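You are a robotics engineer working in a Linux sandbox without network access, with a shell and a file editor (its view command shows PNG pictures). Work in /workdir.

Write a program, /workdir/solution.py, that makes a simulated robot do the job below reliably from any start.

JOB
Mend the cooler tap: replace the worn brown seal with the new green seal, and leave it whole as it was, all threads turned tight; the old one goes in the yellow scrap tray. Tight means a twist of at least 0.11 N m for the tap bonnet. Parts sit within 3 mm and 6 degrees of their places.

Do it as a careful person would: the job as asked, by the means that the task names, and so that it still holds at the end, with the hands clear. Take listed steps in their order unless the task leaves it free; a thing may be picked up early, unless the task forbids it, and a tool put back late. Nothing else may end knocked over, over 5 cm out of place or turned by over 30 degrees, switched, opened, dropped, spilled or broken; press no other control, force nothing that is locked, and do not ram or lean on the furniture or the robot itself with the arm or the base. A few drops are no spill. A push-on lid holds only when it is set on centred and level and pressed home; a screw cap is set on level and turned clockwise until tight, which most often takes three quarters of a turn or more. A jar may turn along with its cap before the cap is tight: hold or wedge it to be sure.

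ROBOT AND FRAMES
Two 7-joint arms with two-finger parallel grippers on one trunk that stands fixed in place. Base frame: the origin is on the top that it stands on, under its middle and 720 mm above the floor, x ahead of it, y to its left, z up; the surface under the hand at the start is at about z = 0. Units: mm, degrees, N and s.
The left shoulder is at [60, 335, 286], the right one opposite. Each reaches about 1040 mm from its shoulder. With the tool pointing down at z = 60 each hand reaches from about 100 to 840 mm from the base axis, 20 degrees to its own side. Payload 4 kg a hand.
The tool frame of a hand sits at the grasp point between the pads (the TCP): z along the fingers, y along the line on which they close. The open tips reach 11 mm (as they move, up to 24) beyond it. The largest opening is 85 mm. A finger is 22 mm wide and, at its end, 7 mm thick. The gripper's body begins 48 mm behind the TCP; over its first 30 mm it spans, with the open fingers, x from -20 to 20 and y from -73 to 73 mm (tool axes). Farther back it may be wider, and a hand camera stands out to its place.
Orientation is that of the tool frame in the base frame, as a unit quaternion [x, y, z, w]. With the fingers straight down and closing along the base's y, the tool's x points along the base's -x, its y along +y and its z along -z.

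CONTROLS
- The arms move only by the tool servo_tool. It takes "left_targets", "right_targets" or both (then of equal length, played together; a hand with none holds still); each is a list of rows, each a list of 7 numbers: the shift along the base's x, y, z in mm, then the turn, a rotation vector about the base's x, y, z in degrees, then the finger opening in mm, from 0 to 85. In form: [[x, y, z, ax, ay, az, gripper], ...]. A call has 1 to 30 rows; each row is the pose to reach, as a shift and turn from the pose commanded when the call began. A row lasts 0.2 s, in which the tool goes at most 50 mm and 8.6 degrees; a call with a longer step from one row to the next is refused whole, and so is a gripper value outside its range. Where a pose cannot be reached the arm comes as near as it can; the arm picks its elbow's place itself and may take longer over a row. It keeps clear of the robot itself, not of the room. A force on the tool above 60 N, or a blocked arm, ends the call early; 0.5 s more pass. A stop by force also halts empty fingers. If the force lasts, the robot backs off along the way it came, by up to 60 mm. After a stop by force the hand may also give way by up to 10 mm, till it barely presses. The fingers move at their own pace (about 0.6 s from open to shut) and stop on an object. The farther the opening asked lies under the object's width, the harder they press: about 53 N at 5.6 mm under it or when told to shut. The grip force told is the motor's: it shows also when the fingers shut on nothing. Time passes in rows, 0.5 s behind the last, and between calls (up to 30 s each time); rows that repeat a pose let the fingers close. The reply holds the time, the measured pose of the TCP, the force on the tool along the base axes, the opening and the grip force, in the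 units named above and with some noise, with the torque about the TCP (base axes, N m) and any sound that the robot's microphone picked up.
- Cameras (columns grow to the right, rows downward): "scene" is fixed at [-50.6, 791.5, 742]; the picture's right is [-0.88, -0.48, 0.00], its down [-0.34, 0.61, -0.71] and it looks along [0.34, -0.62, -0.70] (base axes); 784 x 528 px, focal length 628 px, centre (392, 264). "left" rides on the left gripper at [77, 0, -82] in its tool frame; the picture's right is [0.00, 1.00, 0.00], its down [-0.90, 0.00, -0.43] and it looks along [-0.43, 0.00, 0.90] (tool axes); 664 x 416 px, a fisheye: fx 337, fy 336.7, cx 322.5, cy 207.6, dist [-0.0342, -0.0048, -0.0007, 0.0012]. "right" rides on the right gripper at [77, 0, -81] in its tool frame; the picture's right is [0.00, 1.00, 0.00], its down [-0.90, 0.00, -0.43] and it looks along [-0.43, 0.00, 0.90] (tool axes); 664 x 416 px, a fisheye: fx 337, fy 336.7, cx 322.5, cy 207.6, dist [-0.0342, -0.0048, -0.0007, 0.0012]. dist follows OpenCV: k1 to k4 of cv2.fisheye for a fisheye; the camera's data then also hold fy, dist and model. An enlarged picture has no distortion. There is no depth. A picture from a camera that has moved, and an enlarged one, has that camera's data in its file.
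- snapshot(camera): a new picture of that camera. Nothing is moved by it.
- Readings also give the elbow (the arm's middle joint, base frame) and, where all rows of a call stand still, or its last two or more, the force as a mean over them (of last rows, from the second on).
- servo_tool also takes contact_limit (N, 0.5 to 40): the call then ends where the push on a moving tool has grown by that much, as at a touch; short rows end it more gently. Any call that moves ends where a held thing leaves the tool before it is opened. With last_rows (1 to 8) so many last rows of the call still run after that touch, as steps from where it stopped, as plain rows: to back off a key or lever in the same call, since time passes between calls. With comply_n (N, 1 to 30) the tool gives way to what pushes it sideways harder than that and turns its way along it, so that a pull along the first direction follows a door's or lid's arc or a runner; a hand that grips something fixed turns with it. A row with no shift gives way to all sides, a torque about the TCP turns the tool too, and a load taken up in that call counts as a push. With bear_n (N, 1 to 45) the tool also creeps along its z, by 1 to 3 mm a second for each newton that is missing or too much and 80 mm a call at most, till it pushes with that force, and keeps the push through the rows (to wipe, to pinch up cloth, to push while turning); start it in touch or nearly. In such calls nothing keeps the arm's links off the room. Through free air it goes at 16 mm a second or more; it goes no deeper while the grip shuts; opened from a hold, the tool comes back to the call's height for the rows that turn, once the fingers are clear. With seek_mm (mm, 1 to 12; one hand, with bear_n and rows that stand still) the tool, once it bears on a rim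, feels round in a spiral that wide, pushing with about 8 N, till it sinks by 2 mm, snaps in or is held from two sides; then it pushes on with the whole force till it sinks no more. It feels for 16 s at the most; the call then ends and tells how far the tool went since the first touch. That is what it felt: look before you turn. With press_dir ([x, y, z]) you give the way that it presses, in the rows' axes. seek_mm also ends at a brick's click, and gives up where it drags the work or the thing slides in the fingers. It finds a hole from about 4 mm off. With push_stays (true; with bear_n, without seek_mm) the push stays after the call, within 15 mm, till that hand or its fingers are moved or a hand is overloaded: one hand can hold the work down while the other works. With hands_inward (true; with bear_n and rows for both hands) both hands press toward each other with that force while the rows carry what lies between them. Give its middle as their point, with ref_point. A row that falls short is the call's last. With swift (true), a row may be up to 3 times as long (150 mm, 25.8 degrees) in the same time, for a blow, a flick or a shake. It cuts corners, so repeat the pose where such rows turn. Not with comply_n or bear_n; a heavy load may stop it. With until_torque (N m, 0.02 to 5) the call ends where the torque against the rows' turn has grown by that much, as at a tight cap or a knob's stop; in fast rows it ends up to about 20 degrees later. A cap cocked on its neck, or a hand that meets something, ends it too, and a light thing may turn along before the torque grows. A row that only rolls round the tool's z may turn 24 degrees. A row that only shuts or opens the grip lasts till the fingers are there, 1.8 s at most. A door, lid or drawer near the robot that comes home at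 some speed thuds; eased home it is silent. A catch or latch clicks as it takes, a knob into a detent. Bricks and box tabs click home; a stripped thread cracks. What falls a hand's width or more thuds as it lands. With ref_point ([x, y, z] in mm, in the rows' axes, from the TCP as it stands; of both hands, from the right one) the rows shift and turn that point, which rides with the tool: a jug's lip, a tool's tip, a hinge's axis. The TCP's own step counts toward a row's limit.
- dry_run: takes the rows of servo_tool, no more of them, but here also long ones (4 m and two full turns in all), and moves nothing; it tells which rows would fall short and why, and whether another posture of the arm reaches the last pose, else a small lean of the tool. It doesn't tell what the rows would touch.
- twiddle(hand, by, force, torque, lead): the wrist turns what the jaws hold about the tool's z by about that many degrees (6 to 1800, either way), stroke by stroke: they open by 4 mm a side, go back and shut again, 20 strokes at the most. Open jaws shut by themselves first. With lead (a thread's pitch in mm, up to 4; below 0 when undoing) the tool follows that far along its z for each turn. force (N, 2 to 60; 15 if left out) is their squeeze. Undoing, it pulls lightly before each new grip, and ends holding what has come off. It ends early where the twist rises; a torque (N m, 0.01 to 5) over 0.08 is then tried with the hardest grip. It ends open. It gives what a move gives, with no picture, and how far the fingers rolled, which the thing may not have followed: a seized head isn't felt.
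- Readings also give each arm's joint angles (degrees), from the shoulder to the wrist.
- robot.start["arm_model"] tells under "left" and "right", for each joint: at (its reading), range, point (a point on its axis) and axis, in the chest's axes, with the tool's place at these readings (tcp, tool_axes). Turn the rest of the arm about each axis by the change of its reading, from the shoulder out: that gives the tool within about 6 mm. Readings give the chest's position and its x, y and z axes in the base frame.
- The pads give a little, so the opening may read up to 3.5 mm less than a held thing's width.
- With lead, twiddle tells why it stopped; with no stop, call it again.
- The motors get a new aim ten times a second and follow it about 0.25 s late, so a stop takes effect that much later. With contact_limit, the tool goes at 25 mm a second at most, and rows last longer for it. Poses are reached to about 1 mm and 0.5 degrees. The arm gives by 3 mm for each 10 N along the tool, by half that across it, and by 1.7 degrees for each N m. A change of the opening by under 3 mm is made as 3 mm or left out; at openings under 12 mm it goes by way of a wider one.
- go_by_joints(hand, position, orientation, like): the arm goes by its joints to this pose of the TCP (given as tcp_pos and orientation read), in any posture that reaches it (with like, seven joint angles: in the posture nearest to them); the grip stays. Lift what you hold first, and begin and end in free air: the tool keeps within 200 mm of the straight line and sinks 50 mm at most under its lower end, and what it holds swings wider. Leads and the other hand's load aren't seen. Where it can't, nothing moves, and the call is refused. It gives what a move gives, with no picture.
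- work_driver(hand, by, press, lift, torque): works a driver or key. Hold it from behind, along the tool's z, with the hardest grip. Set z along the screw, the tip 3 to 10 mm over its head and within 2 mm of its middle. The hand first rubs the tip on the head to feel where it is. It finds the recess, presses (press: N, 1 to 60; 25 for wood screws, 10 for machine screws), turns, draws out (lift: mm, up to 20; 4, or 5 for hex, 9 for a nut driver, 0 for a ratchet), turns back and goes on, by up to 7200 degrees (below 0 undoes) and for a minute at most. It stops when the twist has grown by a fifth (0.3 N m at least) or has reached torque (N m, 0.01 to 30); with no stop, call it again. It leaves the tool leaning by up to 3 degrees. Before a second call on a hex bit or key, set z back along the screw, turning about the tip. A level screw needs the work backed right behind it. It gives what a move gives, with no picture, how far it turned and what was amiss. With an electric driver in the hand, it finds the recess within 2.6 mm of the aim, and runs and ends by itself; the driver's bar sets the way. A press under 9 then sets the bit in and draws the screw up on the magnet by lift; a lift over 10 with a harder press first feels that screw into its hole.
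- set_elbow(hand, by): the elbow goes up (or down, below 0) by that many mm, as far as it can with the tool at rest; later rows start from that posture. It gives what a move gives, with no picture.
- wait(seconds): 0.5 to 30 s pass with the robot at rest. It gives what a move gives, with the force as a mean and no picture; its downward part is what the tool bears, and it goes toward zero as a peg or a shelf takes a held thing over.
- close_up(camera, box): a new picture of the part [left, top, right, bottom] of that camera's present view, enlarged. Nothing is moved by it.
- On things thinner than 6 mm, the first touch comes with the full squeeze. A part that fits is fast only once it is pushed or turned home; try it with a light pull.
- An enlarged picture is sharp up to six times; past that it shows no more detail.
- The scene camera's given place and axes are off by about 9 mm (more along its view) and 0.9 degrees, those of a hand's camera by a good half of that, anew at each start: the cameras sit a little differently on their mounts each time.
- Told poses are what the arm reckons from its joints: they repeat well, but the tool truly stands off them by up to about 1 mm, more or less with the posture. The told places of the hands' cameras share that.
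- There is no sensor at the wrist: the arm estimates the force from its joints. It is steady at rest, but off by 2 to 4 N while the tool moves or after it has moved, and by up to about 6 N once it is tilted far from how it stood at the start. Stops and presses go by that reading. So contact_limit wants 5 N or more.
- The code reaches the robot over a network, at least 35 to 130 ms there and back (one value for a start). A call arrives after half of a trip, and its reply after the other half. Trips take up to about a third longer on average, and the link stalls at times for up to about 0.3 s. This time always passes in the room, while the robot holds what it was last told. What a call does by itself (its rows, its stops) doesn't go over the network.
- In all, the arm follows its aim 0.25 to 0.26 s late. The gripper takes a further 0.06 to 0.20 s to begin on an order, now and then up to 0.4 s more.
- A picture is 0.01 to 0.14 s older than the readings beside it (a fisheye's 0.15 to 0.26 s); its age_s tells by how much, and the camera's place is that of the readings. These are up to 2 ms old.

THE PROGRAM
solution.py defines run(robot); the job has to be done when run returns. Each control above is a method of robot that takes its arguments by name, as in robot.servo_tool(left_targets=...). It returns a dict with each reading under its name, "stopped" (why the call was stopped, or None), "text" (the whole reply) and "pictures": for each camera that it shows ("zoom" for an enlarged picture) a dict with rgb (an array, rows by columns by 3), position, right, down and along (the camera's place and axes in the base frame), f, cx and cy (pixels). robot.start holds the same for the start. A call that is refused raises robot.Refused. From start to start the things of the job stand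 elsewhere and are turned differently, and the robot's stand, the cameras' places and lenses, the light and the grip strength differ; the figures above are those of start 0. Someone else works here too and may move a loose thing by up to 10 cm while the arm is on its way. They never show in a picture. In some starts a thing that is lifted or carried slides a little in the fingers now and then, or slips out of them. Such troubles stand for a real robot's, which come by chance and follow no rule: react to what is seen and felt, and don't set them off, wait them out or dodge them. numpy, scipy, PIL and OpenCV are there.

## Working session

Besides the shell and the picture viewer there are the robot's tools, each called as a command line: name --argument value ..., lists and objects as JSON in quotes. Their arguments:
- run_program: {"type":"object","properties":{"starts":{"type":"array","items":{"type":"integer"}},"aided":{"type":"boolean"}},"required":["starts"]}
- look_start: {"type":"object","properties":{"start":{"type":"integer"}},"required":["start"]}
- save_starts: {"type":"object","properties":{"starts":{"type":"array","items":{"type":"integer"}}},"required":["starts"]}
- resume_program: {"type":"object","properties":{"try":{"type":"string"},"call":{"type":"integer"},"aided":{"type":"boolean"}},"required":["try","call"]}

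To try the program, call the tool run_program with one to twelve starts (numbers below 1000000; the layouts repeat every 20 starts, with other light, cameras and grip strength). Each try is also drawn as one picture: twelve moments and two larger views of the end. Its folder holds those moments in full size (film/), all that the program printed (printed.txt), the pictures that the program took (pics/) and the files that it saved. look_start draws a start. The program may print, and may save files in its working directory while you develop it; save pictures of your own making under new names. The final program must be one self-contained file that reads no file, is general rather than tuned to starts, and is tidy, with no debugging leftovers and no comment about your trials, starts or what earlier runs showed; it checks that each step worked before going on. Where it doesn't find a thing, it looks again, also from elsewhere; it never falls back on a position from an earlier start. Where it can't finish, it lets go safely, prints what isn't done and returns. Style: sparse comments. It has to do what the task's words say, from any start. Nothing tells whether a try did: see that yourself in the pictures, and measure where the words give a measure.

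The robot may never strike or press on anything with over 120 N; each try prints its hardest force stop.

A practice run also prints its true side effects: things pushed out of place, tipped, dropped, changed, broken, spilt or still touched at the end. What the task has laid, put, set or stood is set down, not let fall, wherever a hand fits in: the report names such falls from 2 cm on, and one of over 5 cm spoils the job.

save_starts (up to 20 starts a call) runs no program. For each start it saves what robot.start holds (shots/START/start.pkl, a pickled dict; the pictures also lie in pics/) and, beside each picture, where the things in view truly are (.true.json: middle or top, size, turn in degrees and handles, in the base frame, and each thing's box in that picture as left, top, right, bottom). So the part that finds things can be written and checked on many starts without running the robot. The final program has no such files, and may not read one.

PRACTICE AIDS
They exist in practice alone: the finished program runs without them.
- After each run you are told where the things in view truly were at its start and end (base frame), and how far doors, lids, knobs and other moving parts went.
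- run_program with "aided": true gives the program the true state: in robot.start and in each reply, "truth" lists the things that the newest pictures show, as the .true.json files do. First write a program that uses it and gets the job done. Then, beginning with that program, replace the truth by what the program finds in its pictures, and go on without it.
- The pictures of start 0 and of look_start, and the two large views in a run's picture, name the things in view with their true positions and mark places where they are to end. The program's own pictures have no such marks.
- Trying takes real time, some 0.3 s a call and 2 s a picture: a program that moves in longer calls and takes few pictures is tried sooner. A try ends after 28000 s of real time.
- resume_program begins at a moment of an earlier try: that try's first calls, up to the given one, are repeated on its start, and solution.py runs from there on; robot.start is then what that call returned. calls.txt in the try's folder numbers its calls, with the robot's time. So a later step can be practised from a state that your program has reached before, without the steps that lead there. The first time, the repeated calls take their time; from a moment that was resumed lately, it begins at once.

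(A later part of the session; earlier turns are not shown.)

```bash
cd /workdir && sed -n 1,400p src/70_job.py
```

```text
# ---------------------------------------------------------------- the job

PITCH, THREAD, PERCH_Z = 3.0, 9.0, 82.0
TIGHT, TWIST_DOUBT = 0.11, 0.15
TILTS = (0, 15, -15, 30, -30, 45, 55)
RIGHTING_TILTS = (0, -20, -28, -36, -44, 20, 46, 54, 62, 70)


class Job:
    def __init__(self, robot):
        self.robot = robot
        self.arms = [Arm(robot, "left"), Arm(robot, "right")]
        self.paddle = Part("paddle", PADDLE, "blue", 87, (20.7, 0, 7), [
            ((0, 0, 10), ALONG_Y, 20), ((20.7, 0, 7), ALONG_X, 61), ((36, 0, 5.5), ALONG_Y, 29), ((0, 0, 10), ALONG_Z, 19)])
        self.bonnet = Part("bonnet", BONNET, "cream", 52.3, (0, 0, 17), [
            ((0, 0, 15), ROUND, 38.5), ((0, 0, 17), ROUND, 38.5), ((0, 0, 17), ALONG_Z, 34)])
        self.spring = Part("spring", SPRING, "steel", 58, (0, 0, 12), [
            ((0, 0, 17.5), ROUND, 14.5), ((0, 0, 12), ROUND, 14.5), ((0, 0, 12), ALONG_Z, 23.5)], sure=0.2)
        self.old_seal, self.new_seal = (Part(name, SEAL, colour, 40, (0, 0, 10), [
            ((0, 0, 37.5), ROUND, 6), ((0, 0, 10), ROUND, 20.5), ((0, 0, 30), ALONG_Z, 60.5)])
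            for name, colour in (("worn seal", "brown"), ("new seal", "green")))
        self.parts = [self.paddle, self.bonnet, self.spring, self.old_seal, self.new_seal]
        self.room = Room(self.arms, self.parts)
        self.arm = self.worker = self.held = None
        self.scene_error = np.zeros(3)
        self.tap_yaw = None

    # ------------------------------------------------------------ finding things

    def scene(self):
        return View(self.robot.snapshot(camera="scene")["pictures"]["scene"])

    def survey(self):
        """Find the tap, the leaflet, the tray and the new seal, and get the better arm ready."""
        views = [View(self.robot.start["pictures"]["scene"])]
        for arm in self.arms:
            if not arm.parked:
                arm.rise()
        for _ in range(3):
            views.append(self.scene())
            tap = spot_tap(views) or spot_tap([arm.snapshot() for arm in self.arms])
            if tap is not None:
                self.room.leaflet = find_leaflet(views, tap)
                self.lay_out(tap, views)
                self.worker = min(self.arms, key=self.unease)
                self.use(self.worker)
                if self.find_tap(views):
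                    return
            self.park_all()
            views = []
        raise GiveUp("the tap is not to be found")

    def unease(self, arm):
        """How ill an arm suits the tap: too near, too far, or standing back by the leaflet."""
        tap = self.room.stand
        distance = apart(arm.base, tap.p)
        return max(distance - 480, 2.2 * (400 - distance)) + max((tap.p - arm.base) @ tap.R[:, 0], 0) / 3

    def lay_out(self, tap, views):
        """Set the tap, whole, into the room, and round it what the scene camera shows."""
        self.set_tap(tap.p, tap.R)
        for part in self.parts[:4]:
            part.on_tap, part.body = True, self.seated(part)
        self.room.fence()
        self.room.bare[:] = False
        self.room.tray = self.new_seal.body = None
        self.take_in(views, self.scene_error)

    def take_in(self, views, error=np.zeros(3)):
        """Note the bare table in the pictures, and roughly where the tray and the new seal stand."""
        def places(*looks):
            return [at_height(p - error, 0) for p in spot_colour(views, *looks) if self.room.on_bench(p - error)]

        for view in views:
            self.room.note_bare(view, error)
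        if self.room.tray is None:
            for point in places("yellow", 15, (2500, 20000), (95, 120))[:1]:
                self.room.tray = Body(ROUGH_TRAY, point)
        if self.new_seal.body is None and self.new_seal.last_seen is None:
            for point in places("green", 10, (120, 1200), (30, 50))[:1]:
                self.new_seal.body = Body(SEAL, point, margin=10)

    def use(self, arm):
        """Make this arm the one that works, with the other stood out of its way."""
        if arm is not self.arm:
            self.park_all(but=arm)
            arm.ready()
            self.arm = arm
        if arm.mount is None:
            self.calibrate(arm)

    def park_all(self, but=None):
        if self.arm is not None:
            self.withdraw()
        self.arm = None
        for arm in self.arms:
            if arm is not but and not arm.parked:
                arm.park()

    def withdraw(self):
        arm = self.arm
        if not self.room.travel(arm, arm.rolled(arm.base + READY_OUT * direction(arm.home_bearing) + READY_Z * UP, 0)):
            arm.rise()

    def calibrate(self, arm):
        """Measure how the hand's camera sits on its mount, over bare table."""
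        tried = 0
        for _, spot in self.room.spots(arm):
            out = direction(arm.bearing(spot))
            side = np.cross(UP, out)
            stations = ((40 * side, 200, 0), (-40 * side, 200, 0), (-30 * out, 200, 50), (0 * out, 150, 90),
                        (0 * out, 150, -90), (20 * out, 190, -45))
            poses = [arm.rolled(spot + shift + z * UP, roll) for shift, z, roll in stations]
            if not np.isfinite(self.room.cost(arm, poses, 85)).all():
                continue
            arm.opening, views = 85, []
            for pose in poses:
                if self.room.travel(arm, pose):
                    self.still()
                    views.append(arm.snapshot())
            if len(views) > 3:
                arm.grey = np.median([view.grey for view in views], 0)
                arm.mount = calibrate(views, spot)
            if arm.mount is not None:
                return self.take_in(views)
            tried += 1
            if tried == 3:
                break
        raise GiveUp(f"the {arm.name} hand's camera could not be measured")

    def still(self):
        self.arm.nudge(0)

    def look_over(self, point, heights=(200, 150, 260, 340), suits=None):
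        """Bring the hand's camera over a point, to a place that suits, and take a wide picture; None if there is none."""
        arm = self.arm
        for tilt, z in itertools.product((0, 25, -25, 45), heights):
            poses = [Pose(at_height(point, 20), yaw, tilt).backed(z - 20) for yaw in YAWS]
            poses = [pose for pose in poses if suits is None or suits(pose.p + pose.R @ CAMERA)]
            costs = self.room.cost(arm, poses, arm.opening, grip=self.held) + arm.rolling(poses)
            if any(self.room.travel(arm, pose, grip=self.held) for pose in cheapest(poses, costs)[:2]):
                self.still()
                return arm.snapshot()
        return None

    def find_tap(self, views):
        """Measure the tap from close by, and correct all that the scene camera showed by its error there."""
        rough = self.room.stand.p
        for heights in ((210, 250), (300, 340), (170,)):
            wide = self.look_over(rough, heights)
            blobs = [blob for blob in wide.blobs("blue", 97, 300, 4000) if apart(blob, rough) < 90] if wide else []
            for blob in sorted(blobs, key=lambda blob: apart(blob, rough))[:2]:
                head, score = fit_tap(self.arm.close_up(wide, blob, 70), HEAD, blob, 6)
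                if score > SURE:
                    self.scene_error = rough - head.p
                    for body in self.room.leaflet:
                        body.p -= self.scene_error
                    self.lay_out(head, views)
                    self.take_in([wide])
                    return True
        return False

    def set_tap(self, p, R):
        self.room.stand = Body(STAND, at_height(p, 0), R)
        for part in self.parts:
            if part.on_tap:
                part.body = Body(part.shape, at_height(p, part.body.p[2]), R)

    def seated(self, part, above=0.0):
        home = part.home or self.room.stand
        return Body(part.shape, at_height(home.p, part.seat + above), home.R)

    def tap_bodies(self, but=None):
        return [self.room.stand] + [part.body for part in self.parts if part.on_tap and part is not but]

    def track(self, part, wide, reach):
        """The part's pose if it still lies about as it did, else None."""
        before, point = part.body, part.body.world(part.middle)
        views = [self.arm.close_up(wide, point + 6 * UP, 50 + reach)]
        resting = part.resting(point, self.room.floor(point))
        alike = [body for body in resting
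                 if angle_between(body.R[:, 2], before.R[:, 2]) < 25 and abs(part.spin(before, body)) < 25]
        (body, score), (_, rival) = (
            fit(views, guesses, reach, LEVEL, [UP], self.room.screens(part, self.arm), part.colour)
            for guesses in (alike + [before.turned(a * UP) for a in (-10, 0, 10)], resting))
        return body if score > max(part.sure, 0.8 * rival) else None

    def inspect(self, part, place):
        """The part's pose near the place, from close pictures from three sides; None if it is not there."""
        def suits(eye):
            return all(angle_between(eye - place, view.p - place) > 25 for view in views) \
                and not any(body.hides(place + 10 * UP, eye) for body in others if body.distance(place + 10 * UP) > 0)

        if self.room.tray is not None and apart(place, self.room.tray.p) < 130:
            self.find_tray()
        views, others = [], self.room.screens(part, self.arm)
        for _ in range(3):
            wide = self.look_over(place, (place[2] + 130, place[2] + 190), suits)
            if wide is not None:
                views.append(self.arm.close_up(wide, place + 8 * UP, 70))
        if len(views) < 2:
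            return None
        body, score = None, 0.0
        if place[2] < PERCH_Z:
            body, score = fit(views, part.resting(place, self.room.floor(place)), 22, LEVEL, [UP], others, part.colour)
        if score < 1.5 * part.sure:
            leaning, better = fit(views, part.leaning(place + 8 * UP), 26, FREE, FREE, others, part.colour)
            if better > 1.2 * score:
                body, score = leaning, better
        return body if score > part.sure and self.room.admits(body) else None

    def candidates(self, part, view, error=np.zeros(3)):
        """Places in a picture where the part may lie, the likeliest first."""
        cells, others = self.room.cells + 12 * UP, self.room.screens(part, self.arm)
        coloured = view.sample(view.mask(part.colour), cells + error)
        coloured[coloured > 0] *= view.shows(cells[coloured > 0] + error, others)
        heat = cv2.GaussianBlur(coloured, (0, 0), 1.4)
        places = []
        for point in cheapest(cells[heat > 0.2], (apart(cells, part.last_seen) / 1000 - heat)[heat > 0.2]):
            if len(places) < 24 and (not places or apart(places, point).min() > 30) and self.room.on_bench(point):
                places.append(point)
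        fits = [fit([view], part.resting(point + error, self.room.floor(point)), 18, others=others, colour=part.colour)
                for point in places]
        return [body.world(part.middle) - error for body, score in sorted(fits, key=lambda item: -item[1]) if score > 0.06]

    def hiding_places(self, part):
        """Places to inspect for a lost part: where it was, on top of the tap, then wherever a camera hints at it."""
        def hints(point):
            wide = self.look_over(point, (220, 280))
            return [place for place in self.candidates(part, wide) if apart(place, point) < 300][:3] if wide else []

        near, tap = part.last_seen, self.room.stand.p
        first = hints(near)
        yield from first[:1]
        if apart(near, tap) < 70:
            yield tap + PERCH_Z * UP
        yield from first[1:]
        rings = [near + r * direction(a) for r in (170, 340) for a in range(0, 360, 60)]
        for point in self.candidates(part, self.scene(), self.scene_error)[:2] + rings:
            if self.room.on_bench(point):
                yield from hints(point)[:2]

    def search(self, part):
        """Find a part that is not where it was."""
        part.lose()
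        if part.last_seen is None:
            part.last_seen = self.room.stand.p
        if apart(part.last_seen, self.room.stand.p) < 40 and self.fell_on_tap(part):
            return
        inspected = []
        for place in self.hiding_places(part):
            if all(length(place - other) > 20 for other in inspected):
                inspected.append(place)
                part.body = self.inspect(part, place)
                if part.body is not None:
                    return
        raise GiveUp(f"the {part.name} is not to be found")

    def over_tap(self, part):
        """Bring the open hand over the tap, turned as it takes this part; gives the gripping pose."""
        self.use(self.worker)
        pose = self.tap_pose(part)
        if not self.room.travel(self.arm, pose.at(HOVER_Z), grip=self.held):
            raise Trouble("no way to the tap")
        self.arm.settle(pose.at(HOVER_Z))
        return pose

    def tap_pose(self, part):
        stand = self.room.stand
        point = stand.p + (part.seat + part.grip) * UP
        if part is not self.paddle and self.tap_yaw is not None:
            return Pose(point, self.tap_yaw)
        poses = [Pose(point, yaw) for yaw in (heading(stand.R[:, 0]) + np.array([0, 180]) if part is self.paddle else YAWS)]
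        poses = cheapest(poses, self.room.access(self.worker, poses, part.opening, self.tap_bodies()))
        if not poses:
            raise GiveUp(f"the hand cannot reach the {part.name} on the tap")
        if part is not self.paddle:
            self.tap_yaw = poses[0].yaw
        return poses[0]

    def tap_picture(self, z=85):
        self.still()
        return self.arm.close_up(self.arm.snapshot(), self.room.stand.p + z * UP, 55)

    def measure_axis(self, shape, z, others=(), spins=()):
        """Correct the tap's place from a close picture of a shape on its axis."""
        stand = self.room.stand
        body, score = fit([self.tap_picture()], [Body(shape, stand.p + z * UP, stand.R)], 3, spins=spins, others=others)
        if score > SURE:
            self.set_tap(body.p, body.R)
        return score > SURE

    def on_axis(self, part):
        """The part as it sits on the tap's axis now, or None if it is not there."""
        view, guess = self.tap_picture(), self.seated(part)
        spins = [UP] if part is self.paddle else []
        guesses = [Body(STEM if part.shape is SEAL else part.shape, guess.p + z * UP, turn(a * UP) @ guess.R)
                   for a in (range(0, 360, 6) if spins else [0]) for z in range(-3, 30, 6)]
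        others = [body for body in self.tap_bodies(part) if body.shape is STAND or body.top > part.seat + 20]
        body, score = fit([view], guesses, 3, [UP, self.arm.R[:, 1]], spins, others)
        if part.shape is SEAL:
            cup = body.world(grid(np.arange(-7, 8), np.arange(-7, 8), [18]).reshape(1, -1, 3))
            if view.sample(view.mask(part.colour), cup).mean() < 0.15:
                return None
        return Body(part.shape, body.p, body.R) if score > SURE and apart(body.p, guess.p) < 4 else None

    def fell_on_tap(self, part):
        self.arm.opening = part.opening
        self.over_tap(part)
        part.body = self.on_axis(part)
        part.on_tap = part.body is not None
        return part.on_tap

    def find_tray(self):
        """Measure where the tray stands now; gives the picture that shows it."""
        near = self.room.stand.p if self.room.tray is None else self.room.tray.p
        for place in itertools.chain([near], self.tray_hints(near)):
            wide = self.look_over(place, (190, 250))
            for blob in sorted(wide.blobs("yellow", 15, 1500, 25000) if wide else [], key=lambda b: apart(b, place))[:2]:
                guesses = [Body(TRAY, at_height(blob, 0), turn(a * UP)) for a in range(0, 180, 4)]
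                body, score = fit([wide], guesses, 40, spins=[UP])
                if score > 0.7 * SURE and apart(body.p, place) < 70:
                    self.room.tray = body
                    return wide
        raise GiveUp("the scrap tray is not to be found")

    def tray_hints(self, near):
        yield from spot_colour([self.arm.snapshot()], "yellow", 15, (1500, 25000), (95, 120))
        yield from (p - self.scene_error for p in spot_colour([self.scene()], "yellow", 15, (1500, 25000), (95, 120)))
        yield from (near + 220 * direction(a) for a in range(0, 360, 60))

    # ------------------------------------------------------------ handling

    def plans(self, arms, grips, spots=()):
        """Costs, arms and grips that can take a part and then set it on one of the spots, the best first."""
        plans, known = [], {}
        for arm, opening in itertools.product(arms, sorted({grip.opening for grip in grips})):
            alike = [grip for grip in grips if grip.opening == opening]
            part, poses = alike[0].part, [grip.pose for grip in alike]
            reach = self.room.access(arm, poses, opening, [part.body], tight=alike[0].tight)
            for cost, grip in cheapest(list(zip(reach + arm.rolling(poses) / 2, alike)), reach):
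                kind = arm, opening, round(grip.tilt)
                if kind not in known:
                    known[kind] = min((option[0] for option in self.placings(arm, grip, spots)), default=np.inf) if spots else 0
                failures = sum(grip.pose.near(pose, 25, 25) for pose in part.failed)
                plans.append((cost + grip.cost + known[kind] + 60 * (arm is not self.arm) + 60 * failures, arm, grip))
        return cheapest(plans, [plan[0] for plan in plans])

    def placings(self, arm, grip, spots):
        """Costs, spots and poses for setting a gripped part down, the best first."""
        options = [(cost, spot, grip.placing(spot, yaw)) for cost, spot in spots for yaw in YAWS]
        poses = [pose for _, _, pose in options]
        costs = self.room.access(arm, poses, grip.opening, [grip.part.body]) + arm.rolling(poses) + [o[0] for o in options]
        return cheapest([(cost, *option[1:]) for cost, option in zip(costs, options)], costs)

    def foresee(self, grip, options, spots):
        """Order the ways to set a part down by how well it can then be taken on toward the tap, too."""
        part, upright = grip.part, grip.body(options[0][2]).upright
        options, sources = options[:60 if upright else 600], {}
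        for index, (_, _, pose) in enumerate(options):
            body = grip.body(pose)
            later = part.plain_grips(body, [0]) if upright else part.righting_grips(body, RIGHTING_TILTS)
            sources.update(dict.fromkeys(later, index))
        onward = np.full(len(options), 1000.0)
        for cost, _, later in self.plans([self.worker] if upright else self.arms, list(sources), () if upright else spots):
            onward[sources[later]] = min(onward[sources[later]], cost)
        return cheapest(options, onward + [option[0] for option in options])

    def close_on(self, grip):
        """Go down round the part and grip it."""
        arm, part = self.arm, grip.part
        if arm.go(grip.pose, step=5, contact_limit=10) and length(arm.pose.p - grip.pose.p) > 4:
            part.lose()
            raise Trouble(f"the fingers met something beside the {part.name}")
        width = arm.grip(0)
        if width < 3 or abs(width - grip.width) > (3.5 if part.body.upright and not grip.tight else 9):
            arm.grip(grip.opening)
            part.lose()
            raise Trouble(f"the fingers missed the {part.name}")

    def hold(self, grip, pose):
        """Note that the fingers have taken the part, at this pose."""
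        part = grip.part
        self.held = Grip(part, grip.body(grip.pose), pose, float(self.arm.read("grip_width")),
                         grip.tilt + pose.tilt - grip.pose.tilt, tight=grip.tight)
        part.body, part.on_tap = None, False

    def holding(self):
        return self.arm.read("grip_width") > 2.5

    def check_held(self):
        if not self.holding():
            raise Dropped(f"the {self.held.part.name} is not in the fingers")

    def pick(self, arms, grips, spots=()):
        """Take a part from the table; False if none of the grips will do."""
        for _, arm, grip in self.plans(arms, grips, spots)[:6]:
            self.use(arm)
            arm.opening = grip.opening
            if self.room.travel(arm, grip.pose.hover(), then=[grip.pose.backed(NEARBY), grip.pose]):
```

```bash
cd /workdir && sed -n 400,790p src/70_job.py; cat src/dev.py src/drop.py
```

```text
            if self.room.travel(arm, grip.pose.hover(), then=[grip.pose.backed(NEARBY), grip.pose]):
                break
        else:
            return False
        part = grip.part
        part.failed.append(grip.pose)
        self.sight(grip, 15)
        if arm.go(grip.pose.hover(), grip.pose.backed(NEARBY), step=5, contact_limit=15):
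            raise Trouble(f"the hand met something over the {part.name}")
        self.sight(grip, 5)
        arm.settle(grip.pose.backed(NEARBY))
        self.close_on(grip)
        self.hold(grip, arm.pose)
        arm.go(grip.pose.raised(10), grip.pose.raised(10).backed(NEARBY), grip.pose.hover(), step=25)
        self.check_held()
        part.failed.pop()
        return True

    def sight(self, grip, reach):
        """Look at the part again and aim the grip anew."""
        part, before = grip.part, grip.part.body
        part.last_seen = before.world(part.middle)
        self.still()
        part.body = body = self.track(part, self.arm.snapshot(), reach)
        if body is None:
            raise Trouble(f"the {part.name} is not as it was")
        spin, old = part.spin(before, body), grip.pose
        grip.pose = Pose(body.world(part.middle) + turn(spin * UP) @ (old.p - part.last_seen), old.yaw + spin, old.tilt)
        if not grip.pose.near(old, 2, 3) \
                and self.room.access(self.arm, [grip.pose], grip.opening, [body], tight=grip.tight)[0] == np.inf:
            raise Trouble(f"the {part.name} needs another grip")

    def lower(self, pose, beyond):
        """Go down to the pose, or a little beyond, until a touch; gives how far above it that came."""
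        arm = self.arm
        arm.go(pose.raised(-beyond), step=2.5, contact_limit=7)
        return arm.pose.p[2] - pose.p[2]

    def let_go(self, body, on_tap=False):
        grip = self.held
        self.check_held()
        self.held = None
        grip.part.body, grip.part.on_tap, grip.part.fell = body, on_tap, False
        self.arm.grip(grip.opening)

    def set_down(self, spots, check=True):
        """Rest the held part on one of the spots; False if none can be reached."""
        arm, grip = self.arm, self.held
        options = self.placings(arm, grip, spots)
        for _, spot, pose in (self.foresee(grip, options, spots) if check and options else options)[:12]:
            if self.room.travel(arm, pose.hover(), then=[pose], grip=grip):
                break
        else:
            return False
        self.room.taken.append(spot)
        if check and not self.is_bare(spot):
            raise Trouble(f"the place for the {grip.part.name} is not free")
        arm.go(pose.raised(18))
        if not -11 < self.lower(pose, 12) < 12:
            raise Trouble(f"the {grip.part.name} does not meet the table where it should")
        self.let_go(grip.body(pose))
        arm.go(arm.pose.backed(NEARBY), pose.hover(), step=25)
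        self.room.taken.pop()
        return True

    def is_bare(self, spot):
        self.still()
        view = self.arm.snapshot()
        disc = grid(np.arange(-45, 46, 3), np.arange(-45, 46, 3), [0])[:, :, 0] + spot
        seen = view.shows(disc) & (apart(disc, spot) < 45) & ~self.held.body(self.arm.pose).hides(disc, view.p, -5)
        return (view.sample(view.mask("table"), disc)[seen] < 0.5).sum() < 30

    def put_aside(self, near=None):
        grip, spots = self.held, self.room.spots(self.worker, near=near)
        if not self.set_down(spots):
            grip.tilt = grip.pose.tilt
            if not self.set_down(spots):
                raise GiveUp(f"there is no room to put the {grip.part.name} down")

    def take_off(self, part):
        """Lift a part off the tap."""
        if part is self.bonnet:
            return self.unscrew()
        arm = self.worker
        arm.opening = part.opening
        pose = self.over_tap(part).raised(part.body.p[2] - part.seat)
        if part is self.paddle:
            pose = Pose(pose.p, pose.yaw + wrap(2 * (heading(part.body.R[:, 0]) - pose.yaw)) / 2)
            arm.go(pose.at(HOVER_Z))
        grip = Grip(part, part.body, pose, part.width)
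        self.close_on(grip)
        self.hold(grip, arm.pose)
        arm.nudge(12, step=3)
        arm.go(arm.pose.at(HOVER_Z), step=15)
        self.check_held()

    def fetch(self, part):
        """Get the part upright into the working hand, shifting or righting it first if need be."""
        for _ in range(7):
            if part.body is None:
                self.search(part)
            if part.on_tap:
                self.take_off(part)
                self.put_aside()
            elif part.body.upright and self.pick([self.worker], part.plain_grips(part.body, [0])):
                return
            else:
                self.shift(part)
                part.lose()
        raise Trouble(f"the {part.name} could not be righted")

    def pick_anyhow(self, part):
        """Take up a part that lies badly, if possible so that it is righted in setting it down."""
        body, spots = part.body, self.room.spots(self.worker, [part.body])
        return not body.upright and self.pick(self.arms, part.righting_grips(body, RIGHTING_TILTS), spots) \
            or self.pick(self.arms, part.plain_grips(body, TILTS), spots) \
            or self.pick(self.arms, part.tight_grips(body, TILTS), spots)

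    def shift(self, part, near=None):
        """Move a part that lies badly to a free place."""
        if not self.pick_anyhow(part):
            part.lose()
            raise Trouble(f"the {part.name} lies where no hand can take it")
        self.put_aside(near)

    def insert(self, part, rest=0.0):
        """Lower the held part onto the tap until it rests so far above its seat."""
        arm, grip = self.arm, self.held
        pose = self.over_tap(part)
        pose = grip.placing(self.room.stand.p + (part.seat + rest) * UP, pose.yaw)
        if part is self.paddle:
            pose = grip.placing(self.seated(part).p, pose.yaw + wrap(heading(self.room.stand.R[:, 0])
                                                                     - heading(grip.body(pose).R[:, 0])))
        entry = 64 if part.shape is SEAL else 101
        above = pose.raised(entry - part.seat - rest + 8)
        arm.go(above.at(max(above.p[2], HOVER_Z)))
        arm.go(above, step=5, contact_limit=10)
        arm.settle(above)
        high = self.lower(pose, 8)
        if high > 9 or part is self.bonnet:
            arm.play([np.zeros(6)] * 5, bear_n=8, seek_mm=4)
            high = arm.pose.p[2] - pose.p[2]
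        if high > 9:
            raise Trouble(f"the {part.name} does not go onto the tap")
        return pose

    def confirm(self, part, within=3.0):
        """Draw the open hand up and see that the part sits in its seat."""
        self.arm.go(self.arm.pose.at(HOVER_Z), step=20)
        self.over_tap(part)
        part.body = self.on_axis(part)
        part.on_tap = part.body is not None
        part.last_seen = self.room.stand.p
        if not part.on_tap or part.body.p[2] > part.seat + within:
            raise Trouble(f"the {part.name} is not in its seat")

    def strokes(self):
        """The widest range of rolls, up to 240 degrees, that the hand can turn through on the bonnet."""
        arm, rolls = self.arm, np.arange(-130, 131, 10)
        point = self.room.stand.p + 82 * UP
        costs = self.room.cost(arm, [arm.rolled(point, roll) for roll in rolls], 56, self.tap_bodies())
        runs = [(min(j - i, 24), -costs[i:j + 1].max(), i, j) for i in range(len(rolls)) for j in range(i + 4, len(rolls))
                if j - i <= 24 and np.isfinite(costs[i:j + 1]).all()]
        if not runs:
            raise GiveUp("there is no room to turn the bonnet")
        _, _, i, j = max(runs)
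        return float(rolls[i]), float(rolls[j])

    def regrip(self, roll):
        """Open the hand, roll it round the bonnet and grip again."""
        arm, part = self.arm, self.bonnet
        arm.grip(54)
        arm.nudge(0, roll - arm.roll(arm.pose), swing=20)
        arm.go(arm.rolled(at_height(self.room.stand.p, part.body.p[2] + part.grip), roll))
        if abs(arm.grip(0) - part.width) > 3.5:
            raise Trouble("the fingers missed the bonnet")

    def stroke(self, by, **options):
        """Turn the bonnet, following its thread; True if the twist stopped it."""
        arm, part = self.arm, self.bonnet
        before, rise = arm.roll(arm.pose), max(PITCH * by / 360, part.seat - part.body.p[2])
        stopped = arm.nudge(rise, by, **options)
        part.body.p[2] = min(part.body.p[2] + rise * (arm.roll(arm.pose) - before) / by, part.seat + THREAD)
        return stopped

    def twist(self):
        """Turn the gripped bonnet on by small steps and let go; gives the twist that it withstood."""
        def bear(roll):
            self.arm.play([(0, 0, 0, 0, 0, roll)] * 5)
            return float(self.arm.read("torque")[2])

        rest = held = bear(0)
        for _ in range(7):
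            if held - rest < 3 * TIGHT:
                held = bear(-2)
        self.arm.grip(54)
        return held - bear(0)

    # ------------------------------------------------------------ the steps

    def remove(self, part):
        if part.body is None:
            self.search(part)
        if part.on_tap:
            self.arm.opening = part.opening
            self.over_tap(part)
            if part is self.spring:
                self.measure_axis(RIM, 0, [part.body, self.old_seal.body])
            elif part.home is None:
                if part is self.paddle:
                    self.measure_axis(HEAD, 0, spins=[UP])
                else:
                    self.measure_axis(BONNET, part.seat, [self.old_seal.body])
                part.home = self.room.stand
            self.take_off(part)
            self.put_aside()
        elif part.body.bottom > 2:
            self.shift(part)
            self.search(part)

    def unscrew(self):
        arm, part = self.arm, self.bonnet
        arm.opening = part.opening
        self.over_tap(part)
        first, last = self.strokes()
        pose = arm.rolled(part.body.world(part.grip * UP), first)
        arm.go(pose.at(HOVER_Z))
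        self.close_on(Grip(part, part.body, pose, part.width))
        for _ in range(int(2200 / (last - first))):
            self.stroke(last - first, swing=20)
            if part.body.p[2] > part.seat + THREAD - 2:
                pose = arm.pose
                if not arm.nudge(6, contact_limit=7):
                    self.hold(Grip(part, part.body, pose, part.width), pose)
                    arm.go(arm.pose.at(HOVER_Z), step=15)
                    self.check_held()
                    return
                arm.go(pose)
            self.regrip(first)
        raise Trouble("the bonnet does not come off")

    def in_tray(self, part):
        return self.room.tray is not None and self.room.tray.shape is TRAY and part.body is not None and not part.on_tap \
            and (np.abs(self.room.tray.local(part.body.world(part.middle))[:2]) < [52, 37]).all()

    def scrap(self):
        part = self.old_seal
        for _ in range(6):
            if part.body is None:
                self.search(part)
            if part.on_tap:
                self.arm.opening = part.opening
                self.over_tap(part)
                self.measure_axis(RIM, 0, [part.body])
                self.take_off(part)
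            else:
                self.find_tray()
                if self.in_tray(part) and (not part.fell or len(part.failed) > 2):
                    return
                if not self.pick(self.arms, part.plain_grips(part.body, TILTS), self.tray_spot()):
                    if not self.in_tray(part):
                        self.shift(part, (self.room.stand.p + self.room.tray.p) / 2)
                        part.lose()
                        continue
                    if not self.pick_anyhow(part):
                        return
            self.find_tray()
            if not self.set_down(self.tray_spot(), check=False):
                self.put_aside((self.room.stand.p + self.room.tray.p) / 2)
                continue
            part.last_seen = part.body.world(part.middle)
            part.body = self.track(part, self.find_tray(), 15)
            if self.in_tray(part):
                return
        raise GiveUp("the worn seal cannot be brought to the tray")

    def tray_spot(self):
        return [(0, self.room.tray.p + 4 * UP)]

    def install(self, part):
        self.fetch(part)
        self.insert(part)
        self.let_go(self.seated(part), True)
        self.confirm(part)

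    def screw_on(self):
        arm, part = self.worker, self.bonnet
        self.fetch(part)
        self.insert(part, THREAD)
        first, last = self.strokes()
        start = arm.roll(arm.pose)
        arm.nudge(0, min(first - start, -30), bear_n=6, until_torque=0.7)
        self.let_go(self.seated(part, THREAD + PITCH * (arm.roll(arm.pose) - start) / 360), True)
        for count in range(int(1500 / (last - first)) + 8):
            self.regrip(last - 4 * (count % 4))
            stopped = self.stroke(first - arm.roll(arm.pose), swing=10, until_torque=0.35)
            if stopped or part.body.p[2] < part.seat + 0.1:
                self.regrip(max(arm.roll(arm.pose), first + 20))
                twist = self.twist()
                if twist > TIGHT + TWIST_DOUBT:
                    self.confirm(part)
                    print(f"the bonnet withstands {twist:.2f} N m")
                    return
        raise Trouble("the bonnet does not get tight")

    def press_paddle(self):
        arm, part = self.worker, self.paddle
        self.fetch(part)
        self.insert(part)
        clicked = "snap" in str(arm.reading.get("heard"))
        for depth, push in ((18, {"contact_limit": 30}), (18, {"contact_limit": 40}), (8, {"bear_n": 45})):
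            if not clicked:
                arm.nudge(-depth, step=1.5, **push)
                clicked = "snap" in str(arm.reading.get("heard"))
        self.let_go(self.seated(part), True)
        self.confirm(part, 2.0)
        if abs(wrap(heading(part.body.R[:, 0]) - heading(self.room.stand.R[:, 0]))) > 3.5:
            raise Trouble("the paddle points the wrong way")
        if not clicked:
            raise Trouble("the paddle did not click home")

    def recover(self, trouble):
        """Get the hand free and empty after a step that went wrong."""
        arm = self.arm
        if arm is None:
            return
        if self.held is not None and (isinstance(trouble, Dropped) or not self.holding()):
            self.held.part.last_seen, self.held.part.fell = arm.pose.p, True
            arm.opening, self.held = self.held.opening, None
            arm.call("wait", seconds=2.0)
        if self.held is None:
            arm.grip(max(arm.opening, float(arm.read("grip_width")) + 14) if arm.read("grip_width") < 70 else 85)
        pose = arm.pose
        if pose.p[2] < HOVER_Z - 20:
            arm.go(pose.backed(NEARBY), pose.hover(), step=15)
        if self.held is not None:
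            self.put_aside()

    def attempt(self, step):
        trouble = None
        for _ in range(14):
            try:
                if trouble is not None:
                    self.recover(trouble)
                return step()
            except (Trouble, self.robot.Refused) as error:
                trouble = error
                print(f"{error}; trying again")
        raise GiveUp(str(trouble))

    def stop_safely(self):
        try:
            if self.held is not None:
                self.lower(self.arm.pose.at(20), 0)
                self.held = None
            if self.arm is not None:
                self.recover(None)
                self.withdraw()
        except (Trouble, GiveUp, self.robot.Refused) as error:
            print(f"the hand could not be drawn back: {error}")

    def run(self):
        steps = [("find the tap", self.survey),
                 ("pull the paddle", lambda: self.remove(self.paddle)),
                 ("unscrew the bonnet", lambda: self.remove(self.bonnet)),
                 ("take the spring out", lambda: self.remove(self.spring)),
                 ("scrap the worn seal", self.scrap),
                 ("put the new seal in", lambda: self.install(self.new_seal)),
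                 ("put the spring in", lambda: self.install(self.spring)),
                 ("screw the bonnet tight", self.screw_on),
                 ("press the paddle on", self.press_paddle)]
        for done, (name, step) in enumerate(steps):
            try:
                self.attempt(step)
            except GiveUp as reason:
                print(f"Stopped: {reason}. Not done: {', '.join(name for name, _ in steps[done:])}.")
                break
            print(f"done: {name}")
        self.stop_safely()


def run(robot):
    Job(robot).run()
# ---- development only: logging against the truth
import pickle, time, traceback, sys, zlib
np.set_printoptions(suppress=True, precision=1, linewidth=200)
NAMES = {'paddle': 'blue tap paddle', 'bonnet': 'tap bonnet', 'spring': 'tap spring', 'worn seal': 'worn brown seal', 'new seal': 'new green seal'}
class D: t = 0; T = {}; log = []; job = None; rel = None; held = None; calls = 0; trace = []; drop = 0; salt = 0; most = 3; rng = None; due = None
def say(*a): print(f'[{D.t:5.0f} #{D.calls}]', *a)
def where(name):
    t = D.T.get(name); return t and f"{name} {t['centre']} tilt {t['tilt']} yaw {t['yaw']}"
class Spy:
    def __init__(s, r): s.r = r; s.start = r.start; s.Refused = r.Refused; s.note(r.start)
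    def note(s, r):
        D.t = r.get('time', D.t); j = D.job
        held = NAMES[j.held.part.name] if j and j.held else None
        if held != D.held:
            D.rel = None; D.held = held; D.due = None
            if held and D.most > 0 and D.rng.uniform() < D.drop: D.due = int(D.rng.integers(5, 32))
        for t in r.get('truth', []):
            if 'centre' not in t or t['name'] == 'thing': continue
            o = D.T.get(t['name']); D.T[t['name']] = t
            if t['name'] == held:
                h = j.arm.name
                if h + '_tcp_pos' not in r: continue
                R = Rotation.from_quat(r[h + '_orientation']).as_matrix()
                rel = np.r_[(np.array(t['centre']) - r[h + '_tcp_pos']) @ R, t['tilt'] if abs(j.held.tilt - j.held.pose.tilt) < 5 else 0]
                if D.rel is None: D.rel = rel
                elif np.abs(rel - D.rel).max() > 2.6 and abs(j.held.pose.tilt) < 5: say('SLID', held, D.rel, rel, 'at', r[h + '_tcp_pos']); D.rel = rel
            elif o and np.abs(np.array(o['centre']) - t['centre']).max() > 12: say('MOVED', t['name'], o['centre'], t['centre'], 'tilt', t['tilt'], 'yaw', t['yaw'])
    def __getattr__(s, k):
        def f(**a):
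            h = a.get('hand') or ('left' if 'left_targets' in a else 'right'); fake = False
            if k == 'servo_tool' and D.due is not None and D.job.held and len(a) == 1 and a[h + '_targets'][-1][6] == 0:
                rows = a[h + '_targets']
                if D.due < len(rows):
                    rows = rows[:D.due + 2]
                    for row in rows[D.due:]: row[6] = D.job.held.opening
                    a = {h + '_targets': rows}; fake = True; D.due = None; D.most -= 1
                else: D.due -= len(rows)
            try: r = getattr(s.r, k)(**a)
            except s.Refused as e: say('REFUSED', k, e); raise
            D.calls += 1
            if k == 'dry_run':
                for q in r:
                    if 'fall short' in q: say('dry', str(r[q])[:200])
                return r
            if fake: r = dict(r, stopped='PROVOKED: the held thing left the tool'); D.rel = None
            s.note(r)
            if h + '_tcp_pos' in r and k != 'snapshot':
                D.trace.append(f"#{D.calls} t{D.t:.0f} {sys._getframe(3).f_code.co_name}/{sys._getframe(4).f_code.co_name} {k} {h} {r[h + '_tcp_pos']} F{r[h + '_ft_force']} T{r[h + '_torque']} w{r[h + '_grip_width']} j{np.round(r[h + '_joint angles']).astype(int)} | " + ' '.join(f"{n[:3]}{D.T[m]['centre']}/{D.T[m]['tilt']}" for n, m in NAMES.items() if m in D.T) + ' ' + str(r['stopped'] or '')[:60])
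            if k in ('servo_tool', 'go_by_joints') and (r['stopped'] or r.get('heard') or 'out of reach' in r['text'] or k == 'go_by_joints'):
                say(k, {q: v for q, v in a.items() if q in ('contact_limit', 'until_torque', 'seek_mm')}, h, r[h + '_tcp_pos'], 'F', r[h + '_ft_force'], 'Tz', r[h + '_torque'][2], 'w', r[h + '_grip_width'], np.round(r[h + '_joint angles']).astype(int), (r['stopped'] or '')[:200].replace('the force on the tool changed by as much as was asked', 'TOUCH').split('; the')[0], r.get('heard', ''), 'OOR' * ('out of reach' in r['text']))
            return r
        return f
_fit = fit
def sname(sh): return [k for k, v in globals().items() if v is sh][0]
def pack(v):
    if not hasattr(v, 'packed'): v.packed = dict(jpg=cv2.imencode('.jpg', (v.rgb - 3).astype(np.uint8), [1, 97])[1], cam=dict(p=v.p, R=v.R, focal=v.focal, centre=v.centre, dist=v.dist, grey=v.grey), hand=v.hand and (v.hand.p, v.hand.R, float(D.job.arm.read('grip_width'))))
    return v.packed
def fit(views, guesses, reach, slides=LEVEL, spins=(), others=(), colour=None):
    t = time.process_time(); body, score = _fit(views, guesses, reach, slides, spins, others, colour)
    shape = sname(body.shape); fr = sys._getframe(1)
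    while fr.f_code.co_name.startswith('<'): fr = fr.f_back
    part = fr.f_locals.get('part'); fn = fr.f_code.co_name
    if shape == 'TAP': return body, score
    name = NAMES[part.name] if part else {'TRAY': 'yellow scrap tray'}.get(shape, 'tap bonnet')
    tr = D.T.get(name) if shape != 'RIM' else D.T.get('worn brown seal'); hull = body.shape.hull; c = body.world((hull.min(0) + hull.max(0)) / 2 if shape not in ('HEAD', 'STEM') else [0, 0, 69 if shape == 'HEAD' else 30.5])
    if fn != 'candidates' or score > 0.15: say('fit', fn, shape, len(views), len(guesses), 'p', body.p, 'yaw', round(heading(body.R[:, 0]), 1), 'tilt', round(angle_between(body.R[:, 2], UP)), 'score', round(score, 2), f"err {c - tr['centre']} {tr['yaw']} {tr['tilt']}" if tr else '', 'cpu', round(time.process_time() - t, 1), 'log', len(D.log))
    D.log.append(dict(fn=fn, name=name, shape=shape, **pack(views[0]), views=[pack(v) for v in views], guess=[(g.p, g.R) for g in guesses[:150]], n=len(guesses), place=fr.f_locals.get('place'), args=(reach, slides, spins), colour=colour, others=[(sname(o.shape), o.p.copy(), o.R) for o in others], body=(body.p.copy(), body.R), score=score, truth=tr))
    return body, score
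_cal = calibrate
def calibrate(views, centre):
    m = _cal(views, centre); say('calibrate', centre, len(views), None if m is None else np.round(m, 2).tolist(), views[0].grey); return m
def _trace(cls, n):
    f = getattr(cls, n)
    def g(s, *a, **k):
        name = s.held.part.name if s.held else None
        r = f(s, *a, **k); name = name or (s.held.part.name if s.held else a and getattr(a[0], 'name', None))
        say(n, '->', r.p if isinstance(r, Pose) else r, s.arm.name, s.arm.pose.p, round(s.arm.roll(s.arm.pose)), round(s.arm.pose.tilt), 'TIGHT' * bool(s.held and s.held.tight), '|', where(NAMES.get(name)) if name else ''); return r
    setattr(cls, n, g)
for _n in ('pick', 'set_down', 'twist', 'strokes', 'search', 'insert'): _trace(Job, _n)
_bare = Job.is_bare
def _is_bare(s, spot):
    r = _bare(s, spot)
    if not r: say('NOT BARE', spot)
    return r
Job.is_bare = _is_bare
def begin(robot):
    D.rng = np.random.default_rng(zlib.crc32(str(robot.start['left_tcp_pos'] + robot.start['right_tcp_pos']).encode()) + D.salt)
    D.real = time.time(); D.job = Job(Spy(robot)); return D.job
def end():
    pickle.dump(D.log, open('log.pkl', 'wb')); open('trace.txt', 'w').write('\n'.join(D.trace)); say('END real', round(time.time() - D.real), '|', *[where(n) for n in NAMES.values()]); print(' ' * 3000)
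def run(robot):
    try: begin(robot).run()
    except Exception: traceback.print_exc(file=sys.stdout)
    end()
D.drop, D.salt, D.most = 0.45, 1, 3
```

```bash
cd /workdir && cat sh.sh; cat ed.py; ls runs | tail -30; cat ex/drops.py; cat ex/sim.py; cat ex/lg2.py
```

```text
#!/bin/bash
# sh.sh RUN : short story of each start
for d in /workdir/runs/$1_*; do echo "== $(basename $d) $(grep -c '^done' $d/printed.txt) done; $(grep END $d/printed.txt)"; grep -E "SLID|MOVED|PROVOKED|trying again|Stopped|Traceback|Error|REFUSED|NOT BARE|OOR|dry|could not|blocked" $d/printed.txt | cut -c1-${2:-200} | head -${3:-8}; done
def sub(f,*pairs):
    f='/workdir/src/'+f; s=open(f).read()
    for a,b in zip(pairs[::2],pairs[1::2]):
        assert s.count(a)==1,(s.count(a),a[:80])
        s=s.replace(a,b)
    open(f,'w').write(s)
def func(f,name,new):
    """replace a def (method or function) by name"""
    import re
    f='/workdir/src/'+f; s=open(f).read()
    m=list(re.finditer(r'^( *)def '+name+r'\(',s,re.M)); assert len(m)==1,(name,len(m)); m=m[0]
    e=re.compile(r'\n+(?= {0,%d}[^ \n])'%len(m.group(1))).search(s,m.end())
    end=e.start() if e else len(s.rstrip('\n'))
    if new: s=s[:m.start()]+new.strip('\n')+s[end:]
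    else: s=s[:m.start()]+s[e.end():]
    open(f,'w').write(s)
026_start45
026_start46
026_start47
026_start48
026_start49
026_start50
027_start200
027_start201
027_start202
027_start203
027_start204
027_start205
027_start206
027_start207
027_start208
027_start209
027_start210
027_start211
028_start34
028_start40
028_start41
028_start42
028_start43
028_start44
028_start45
028_start46
028_start47
028_start48
028_start49
028_start50
from sim import *
def one(a):
    n,count,seed=a
    rng=np.random.default_rng(seed*100+n); j=Sim(n); res=[]
    with contextlib.redirect_stdout(io.StringIO()):
        j.survey(); j.remove(j.paddle); j.remove(j.bonnet); j.remove(j.spring); j.find_tray()
    j.old_seal.on_tap=False; j.old_seal.body=None
    base={p:p.body for p in j.parts}
    for k in range(count):
        j.held=None; j.use(j.worker); j.arm.rise(); j.arm.ready(); j.room.taken=[]
        for p in j.parts: p.body=base[p]; p.failed=[]; j.true[p]=p.body
        part=j.parts[rng.integers(5)]; part.body=None
        while 1:
            goal=base[part].p if base[part] is not None else j.room.tray.p
            pt=j.room.stand.p+(goal-j.room.stand.p)*rng.uniform()+np.r_[rng.normal(0,70,2),0]
            A=part.attitudes(); R=A[rng.integers(len(A))]
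            if part.shape is BONNET and rng.uniform()<.4: R=A[-1]
            b=part.resting(R,pt,j.room.floor(pt)); H=b.world(part.shape.hull)
            if all(o.shape.distance(o.local(H)).min()>-.1 for o in j.room.things()+j.room.furniture(j.worker)): break
        j.true[part]=b; part.last_seen=pt; j.moves=[]; t=time.time()
        try:
            j.scrap() if part is j.old_seal else j.fetch(part); r='ok'
        except (Trouble,GiveUp) as e: r='FAIL '+str(e)
        res.append((n,part.name,pt[:2].round(),j.room.stand.local(pt)[:2].round(),round(R[2,2],1),round(heading(R[:,2])),r,[m[2][0]+str(m[-1]) if m[0]=='pick' else m[-1] for m in j.moves],round(time.time()-t)))
    return res
if __name__=='__main__':
    from multiprocessing import Pool
    count,seed=int(sys.argv[1]),int(sys.argv[2])
    for res in Pool(2).imap(one,[(int(n),count,seed) for n in sys.argv[3:] or (0,1,2,5,7,10)]):
        for r in res: print(*r,flush=True)
"""offline kinematic harness: planning only"""
import sys,pickle,json,glob,time,copy,io,contextlib; sys.path.insert(0,'/workdir')
import core
from core import *
np.set_printoptions(suppress=True,precision=1,linewidth=200)
class Refused(Exception): pass
class Fake:
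    Refused=Refused
    def __init__(s,n):
        s.start=pickle.load(open(f'/workdir/shots/{n}/start.pkl','rb')); s.r={k:v for k,v in s.start.items() if k not in('pictures','arm_model')}; s.r['stopped']=None; s.r['text']=''
        s.T={}
        for f in glob.glob(f'/workdir/shots/{n}/pics/*.true.json'):
            d=json.load(open(f)); d=d if isinstance(d,list) else d.get('things',d)
            for t in d:
                if 'centre' in t: s.T[t['name']]=t
        for h in('left','right'): s.r[h+'_joint angles']=[0]*7
        s.rows=0
    def servo_tool(s,**a):
        h='left' if 'left_targets' in a else 'right'; rows=np.array(a[h+'_targets']); r=rows[-1]; s.rows+=len(rows)+3
        assert len(rows)<=30
        s.r=dict(s.r); s.r[h+'_tcp_pos']=list(np.array(s.r[h+'_tcp_pos'])+r[:3])
        s.r[h+'_orientation']=(Rotation.from_rotvec(r[3:6],degrees=True)*Rotation.from_quat(s.r[h+'_orientation'])).as_quat()
        s.r[h+'_grip_width']=r[6] if r[6] else s.width
        return s.r
    def go_by_joints(s,hand,position,orientation,like):
        s.r=dict(s.r); s.r[hand+'_tcp_pos']=position; s.r[hand+'_orientation']=orientation; return s.r
    def dry_run(s,**a): return {}
    def wait(s,**a): return s.r
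Arm.snapshot=lambda s:'view'
class Sim(Job):
    def __init__(s,n):
        super().__init__(Fake(n)); s.n=n; s.moves=[]; s.true={}
    def scene(s): return View(s.robot.start['pictures']['scene'])
    def calibrate(s,arm):
        arm.mount=np.zeros(6)
        for _,spot in s.room.spots(arm)[:1]: s.see(spot,200)
    def see(s,point,r):
        room=s.room; tap=np.array(s.robot.T['tap bonnet']['centre'])*[1,1,0]; R=turn((s.robot.T['blue tap paddle']['yaw']-90)*UP); L=(room.cells-tap)@R
        ok=(apart(room.cells,point)<r)&(np.abs(L[...,1])<430)&(L[...,0]<350)&(L[...,0]>-450)
        for b in room.things()+[Body(COLUMN,a.base) for a in s.arms]+[Body(MAST,at_height(s.arms[0].chest,0))]: ok&=b.distance(room.cells+3*UP)>8
        for b in room.leaflet: ok&=(b.distance(room.cells+3*UP)>0)&~b.hides(room.cells,at_height(point,300))
        room.bare|=ok
    def find_tap(s,views):
        rough=s.room.stand.p
        T=s.robot.T; p=np.array(T['tap bonnet']['centre'])*[1,1,0]; R=turn((T['blue tap paddle']['yaw']-90)*UP)
        assert s.look_over(rough,(210,250))
        s.scene_error=rough-p
        for b in s.room.leaflet: b.p-=s.scene_error
        s.lay_out(Body(HEAD,p,R),views)
        t=T['new green seal']; s.new_seal.body=Body(SEAL,at_height(t['centre'],0))
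        t=T.get('yellow scrap tray') or dict(centre=[183,-132],yaw=67); s.true_tray=Body(TRAY,at_height(t['centre'],0),turn(t['yaw']*UP))
        s.see(p,250); return True
    def find_tray(s):
        if not s.look_over(s.true_tray.p,(190,250)): raise GiveUp('tray unseen')
        s.room.tray=s.true_tray
    def recognise(s,part,wide,point,reach): return s.true.get(part) or part.body
    def search(s,part):
        part.body=s.true[part]; s.look_over(part.body.p,(220,280)); s.see(part.body.p,200)
    def is_bare(s,spot): return True
    def lower(s,pose,beyond): s.arm.go(pose); return 0
    def close_on(s,grip):
        pose,part=grip.pose,grip.part
        s.arm.go(pose); s.robot.width=grip.width; s.arm.grip(0); s.true.pop(part,None); s.moves.append(('pick',part.name,s.arm.name,pose.p.round(),round(s.arm.roll(pose)),round(pose.tilt)))
    def let_go(s,body,on_tap=False):
        part=s.held.part
        if not on_tap: body=max((part.resting(R,body.world(part.middle),s.room.floor(body.p)) for R in part.attitudes()),key=lambda b:np.trace(b.R.T@body.R) if part.shape is PADDLE else b.R[:,2]@body.R[:,2])
        s.moves.append(('put',body.p.round(),round(body.R[2,2],1),round(s.arm.pose.tilt))); super().let_go(body,on_tap); s.true[part]=body
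    def measure_axis(s,*a,**k): return True
    def on_axis(s,part): return s.seated(part)
    def unscrew(s):
        s.strokes(); s.arm.opening=60; pose=s.over_tap(s.bonnet); g=Grip(s.bonnet,s.bonnet.body,pose,38.5); s.close_on(g); s.hold(g,pose); s.arm.go(pose.at(150))
    def screw_on(s): s.install(s.bonnet)
    def press_paddle(s): s.install(s.paddle)
    def attempt(s,step): return step()
def nominal(n):
    j=Sim(n); t=time.time(); out=io.StringIO()
    with contextlib.redirect_stdout(out):
        try: j.run()
        except Trouble as e: print('Stopped TROUBLE',e)
    return n,j.worker.name,[l for l in out.getvalue().split('\n') if l.startswith('Stopped')],j.moves,round(time.time()-t)
if __name__=='__main__':
    from multiprocessing import Pool
    for n,w,stop,moves,t in Pool(2).imap(nominal,[int(a) for a in sys.argv[1:]] or range(20)):
        print(n,w,stop or 'ok',f'{t}s',len(moves),[(m[1][:2].astype(int).tolist(),m[3]) for m in moves if m[0]=='put' and m[1][2]<30][:9],[m[2][0]+str(m[-1]) for m in moves if m[0]=='pick' and (m[-1] or m[2]!=w)][:6])
from lg import *
def v2(p):
    c=p['cam']; pic=dict(rgb=cv2.imdecode(p['jpg'],1),position=c['p'],right=c['R'][:,0],down=c['R'][:,1],along=c['R'][:,2],f=c['focal'][0],fy=c['focal'][1],cx=c['centre'][0]+.5,cy=c['centre'][1]+.5,dist=c['dist'],model='fisheye' if c['dist'] is not None else None)
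    return View(pic,grey=c['grey'],hand=p['hand'] and Body(hand_shape(p['hand'][2]),*p['hand'][:2]))
def views(e): return [v2(p) for p in e['views']]
def centre(b): h=b.shape.hull; return b.world((h.min(0)+h.max(0))/2)
def body(e): return Body(getattr(core,e['shape']),*e['body'])
if __name__=='__main__':
    ims=[]
    for a in sys.argv[1:]:
        run,idx=a.split(':')
        for i in map(int,idx.split(',')):
            e=log(run)[i]; b=body(e)
            for v in views(e): ims.append(draw(v,[b],others(e),f"{run} {i} {e['fn']} {e['shape']} {e['score']:.2f}",size=400,crop=(centre(b),55) if e['fn']!='candidates' else None))
    sheet(ims,3 if len(ims)%3==0 and len(ims)<10 else 4)
```

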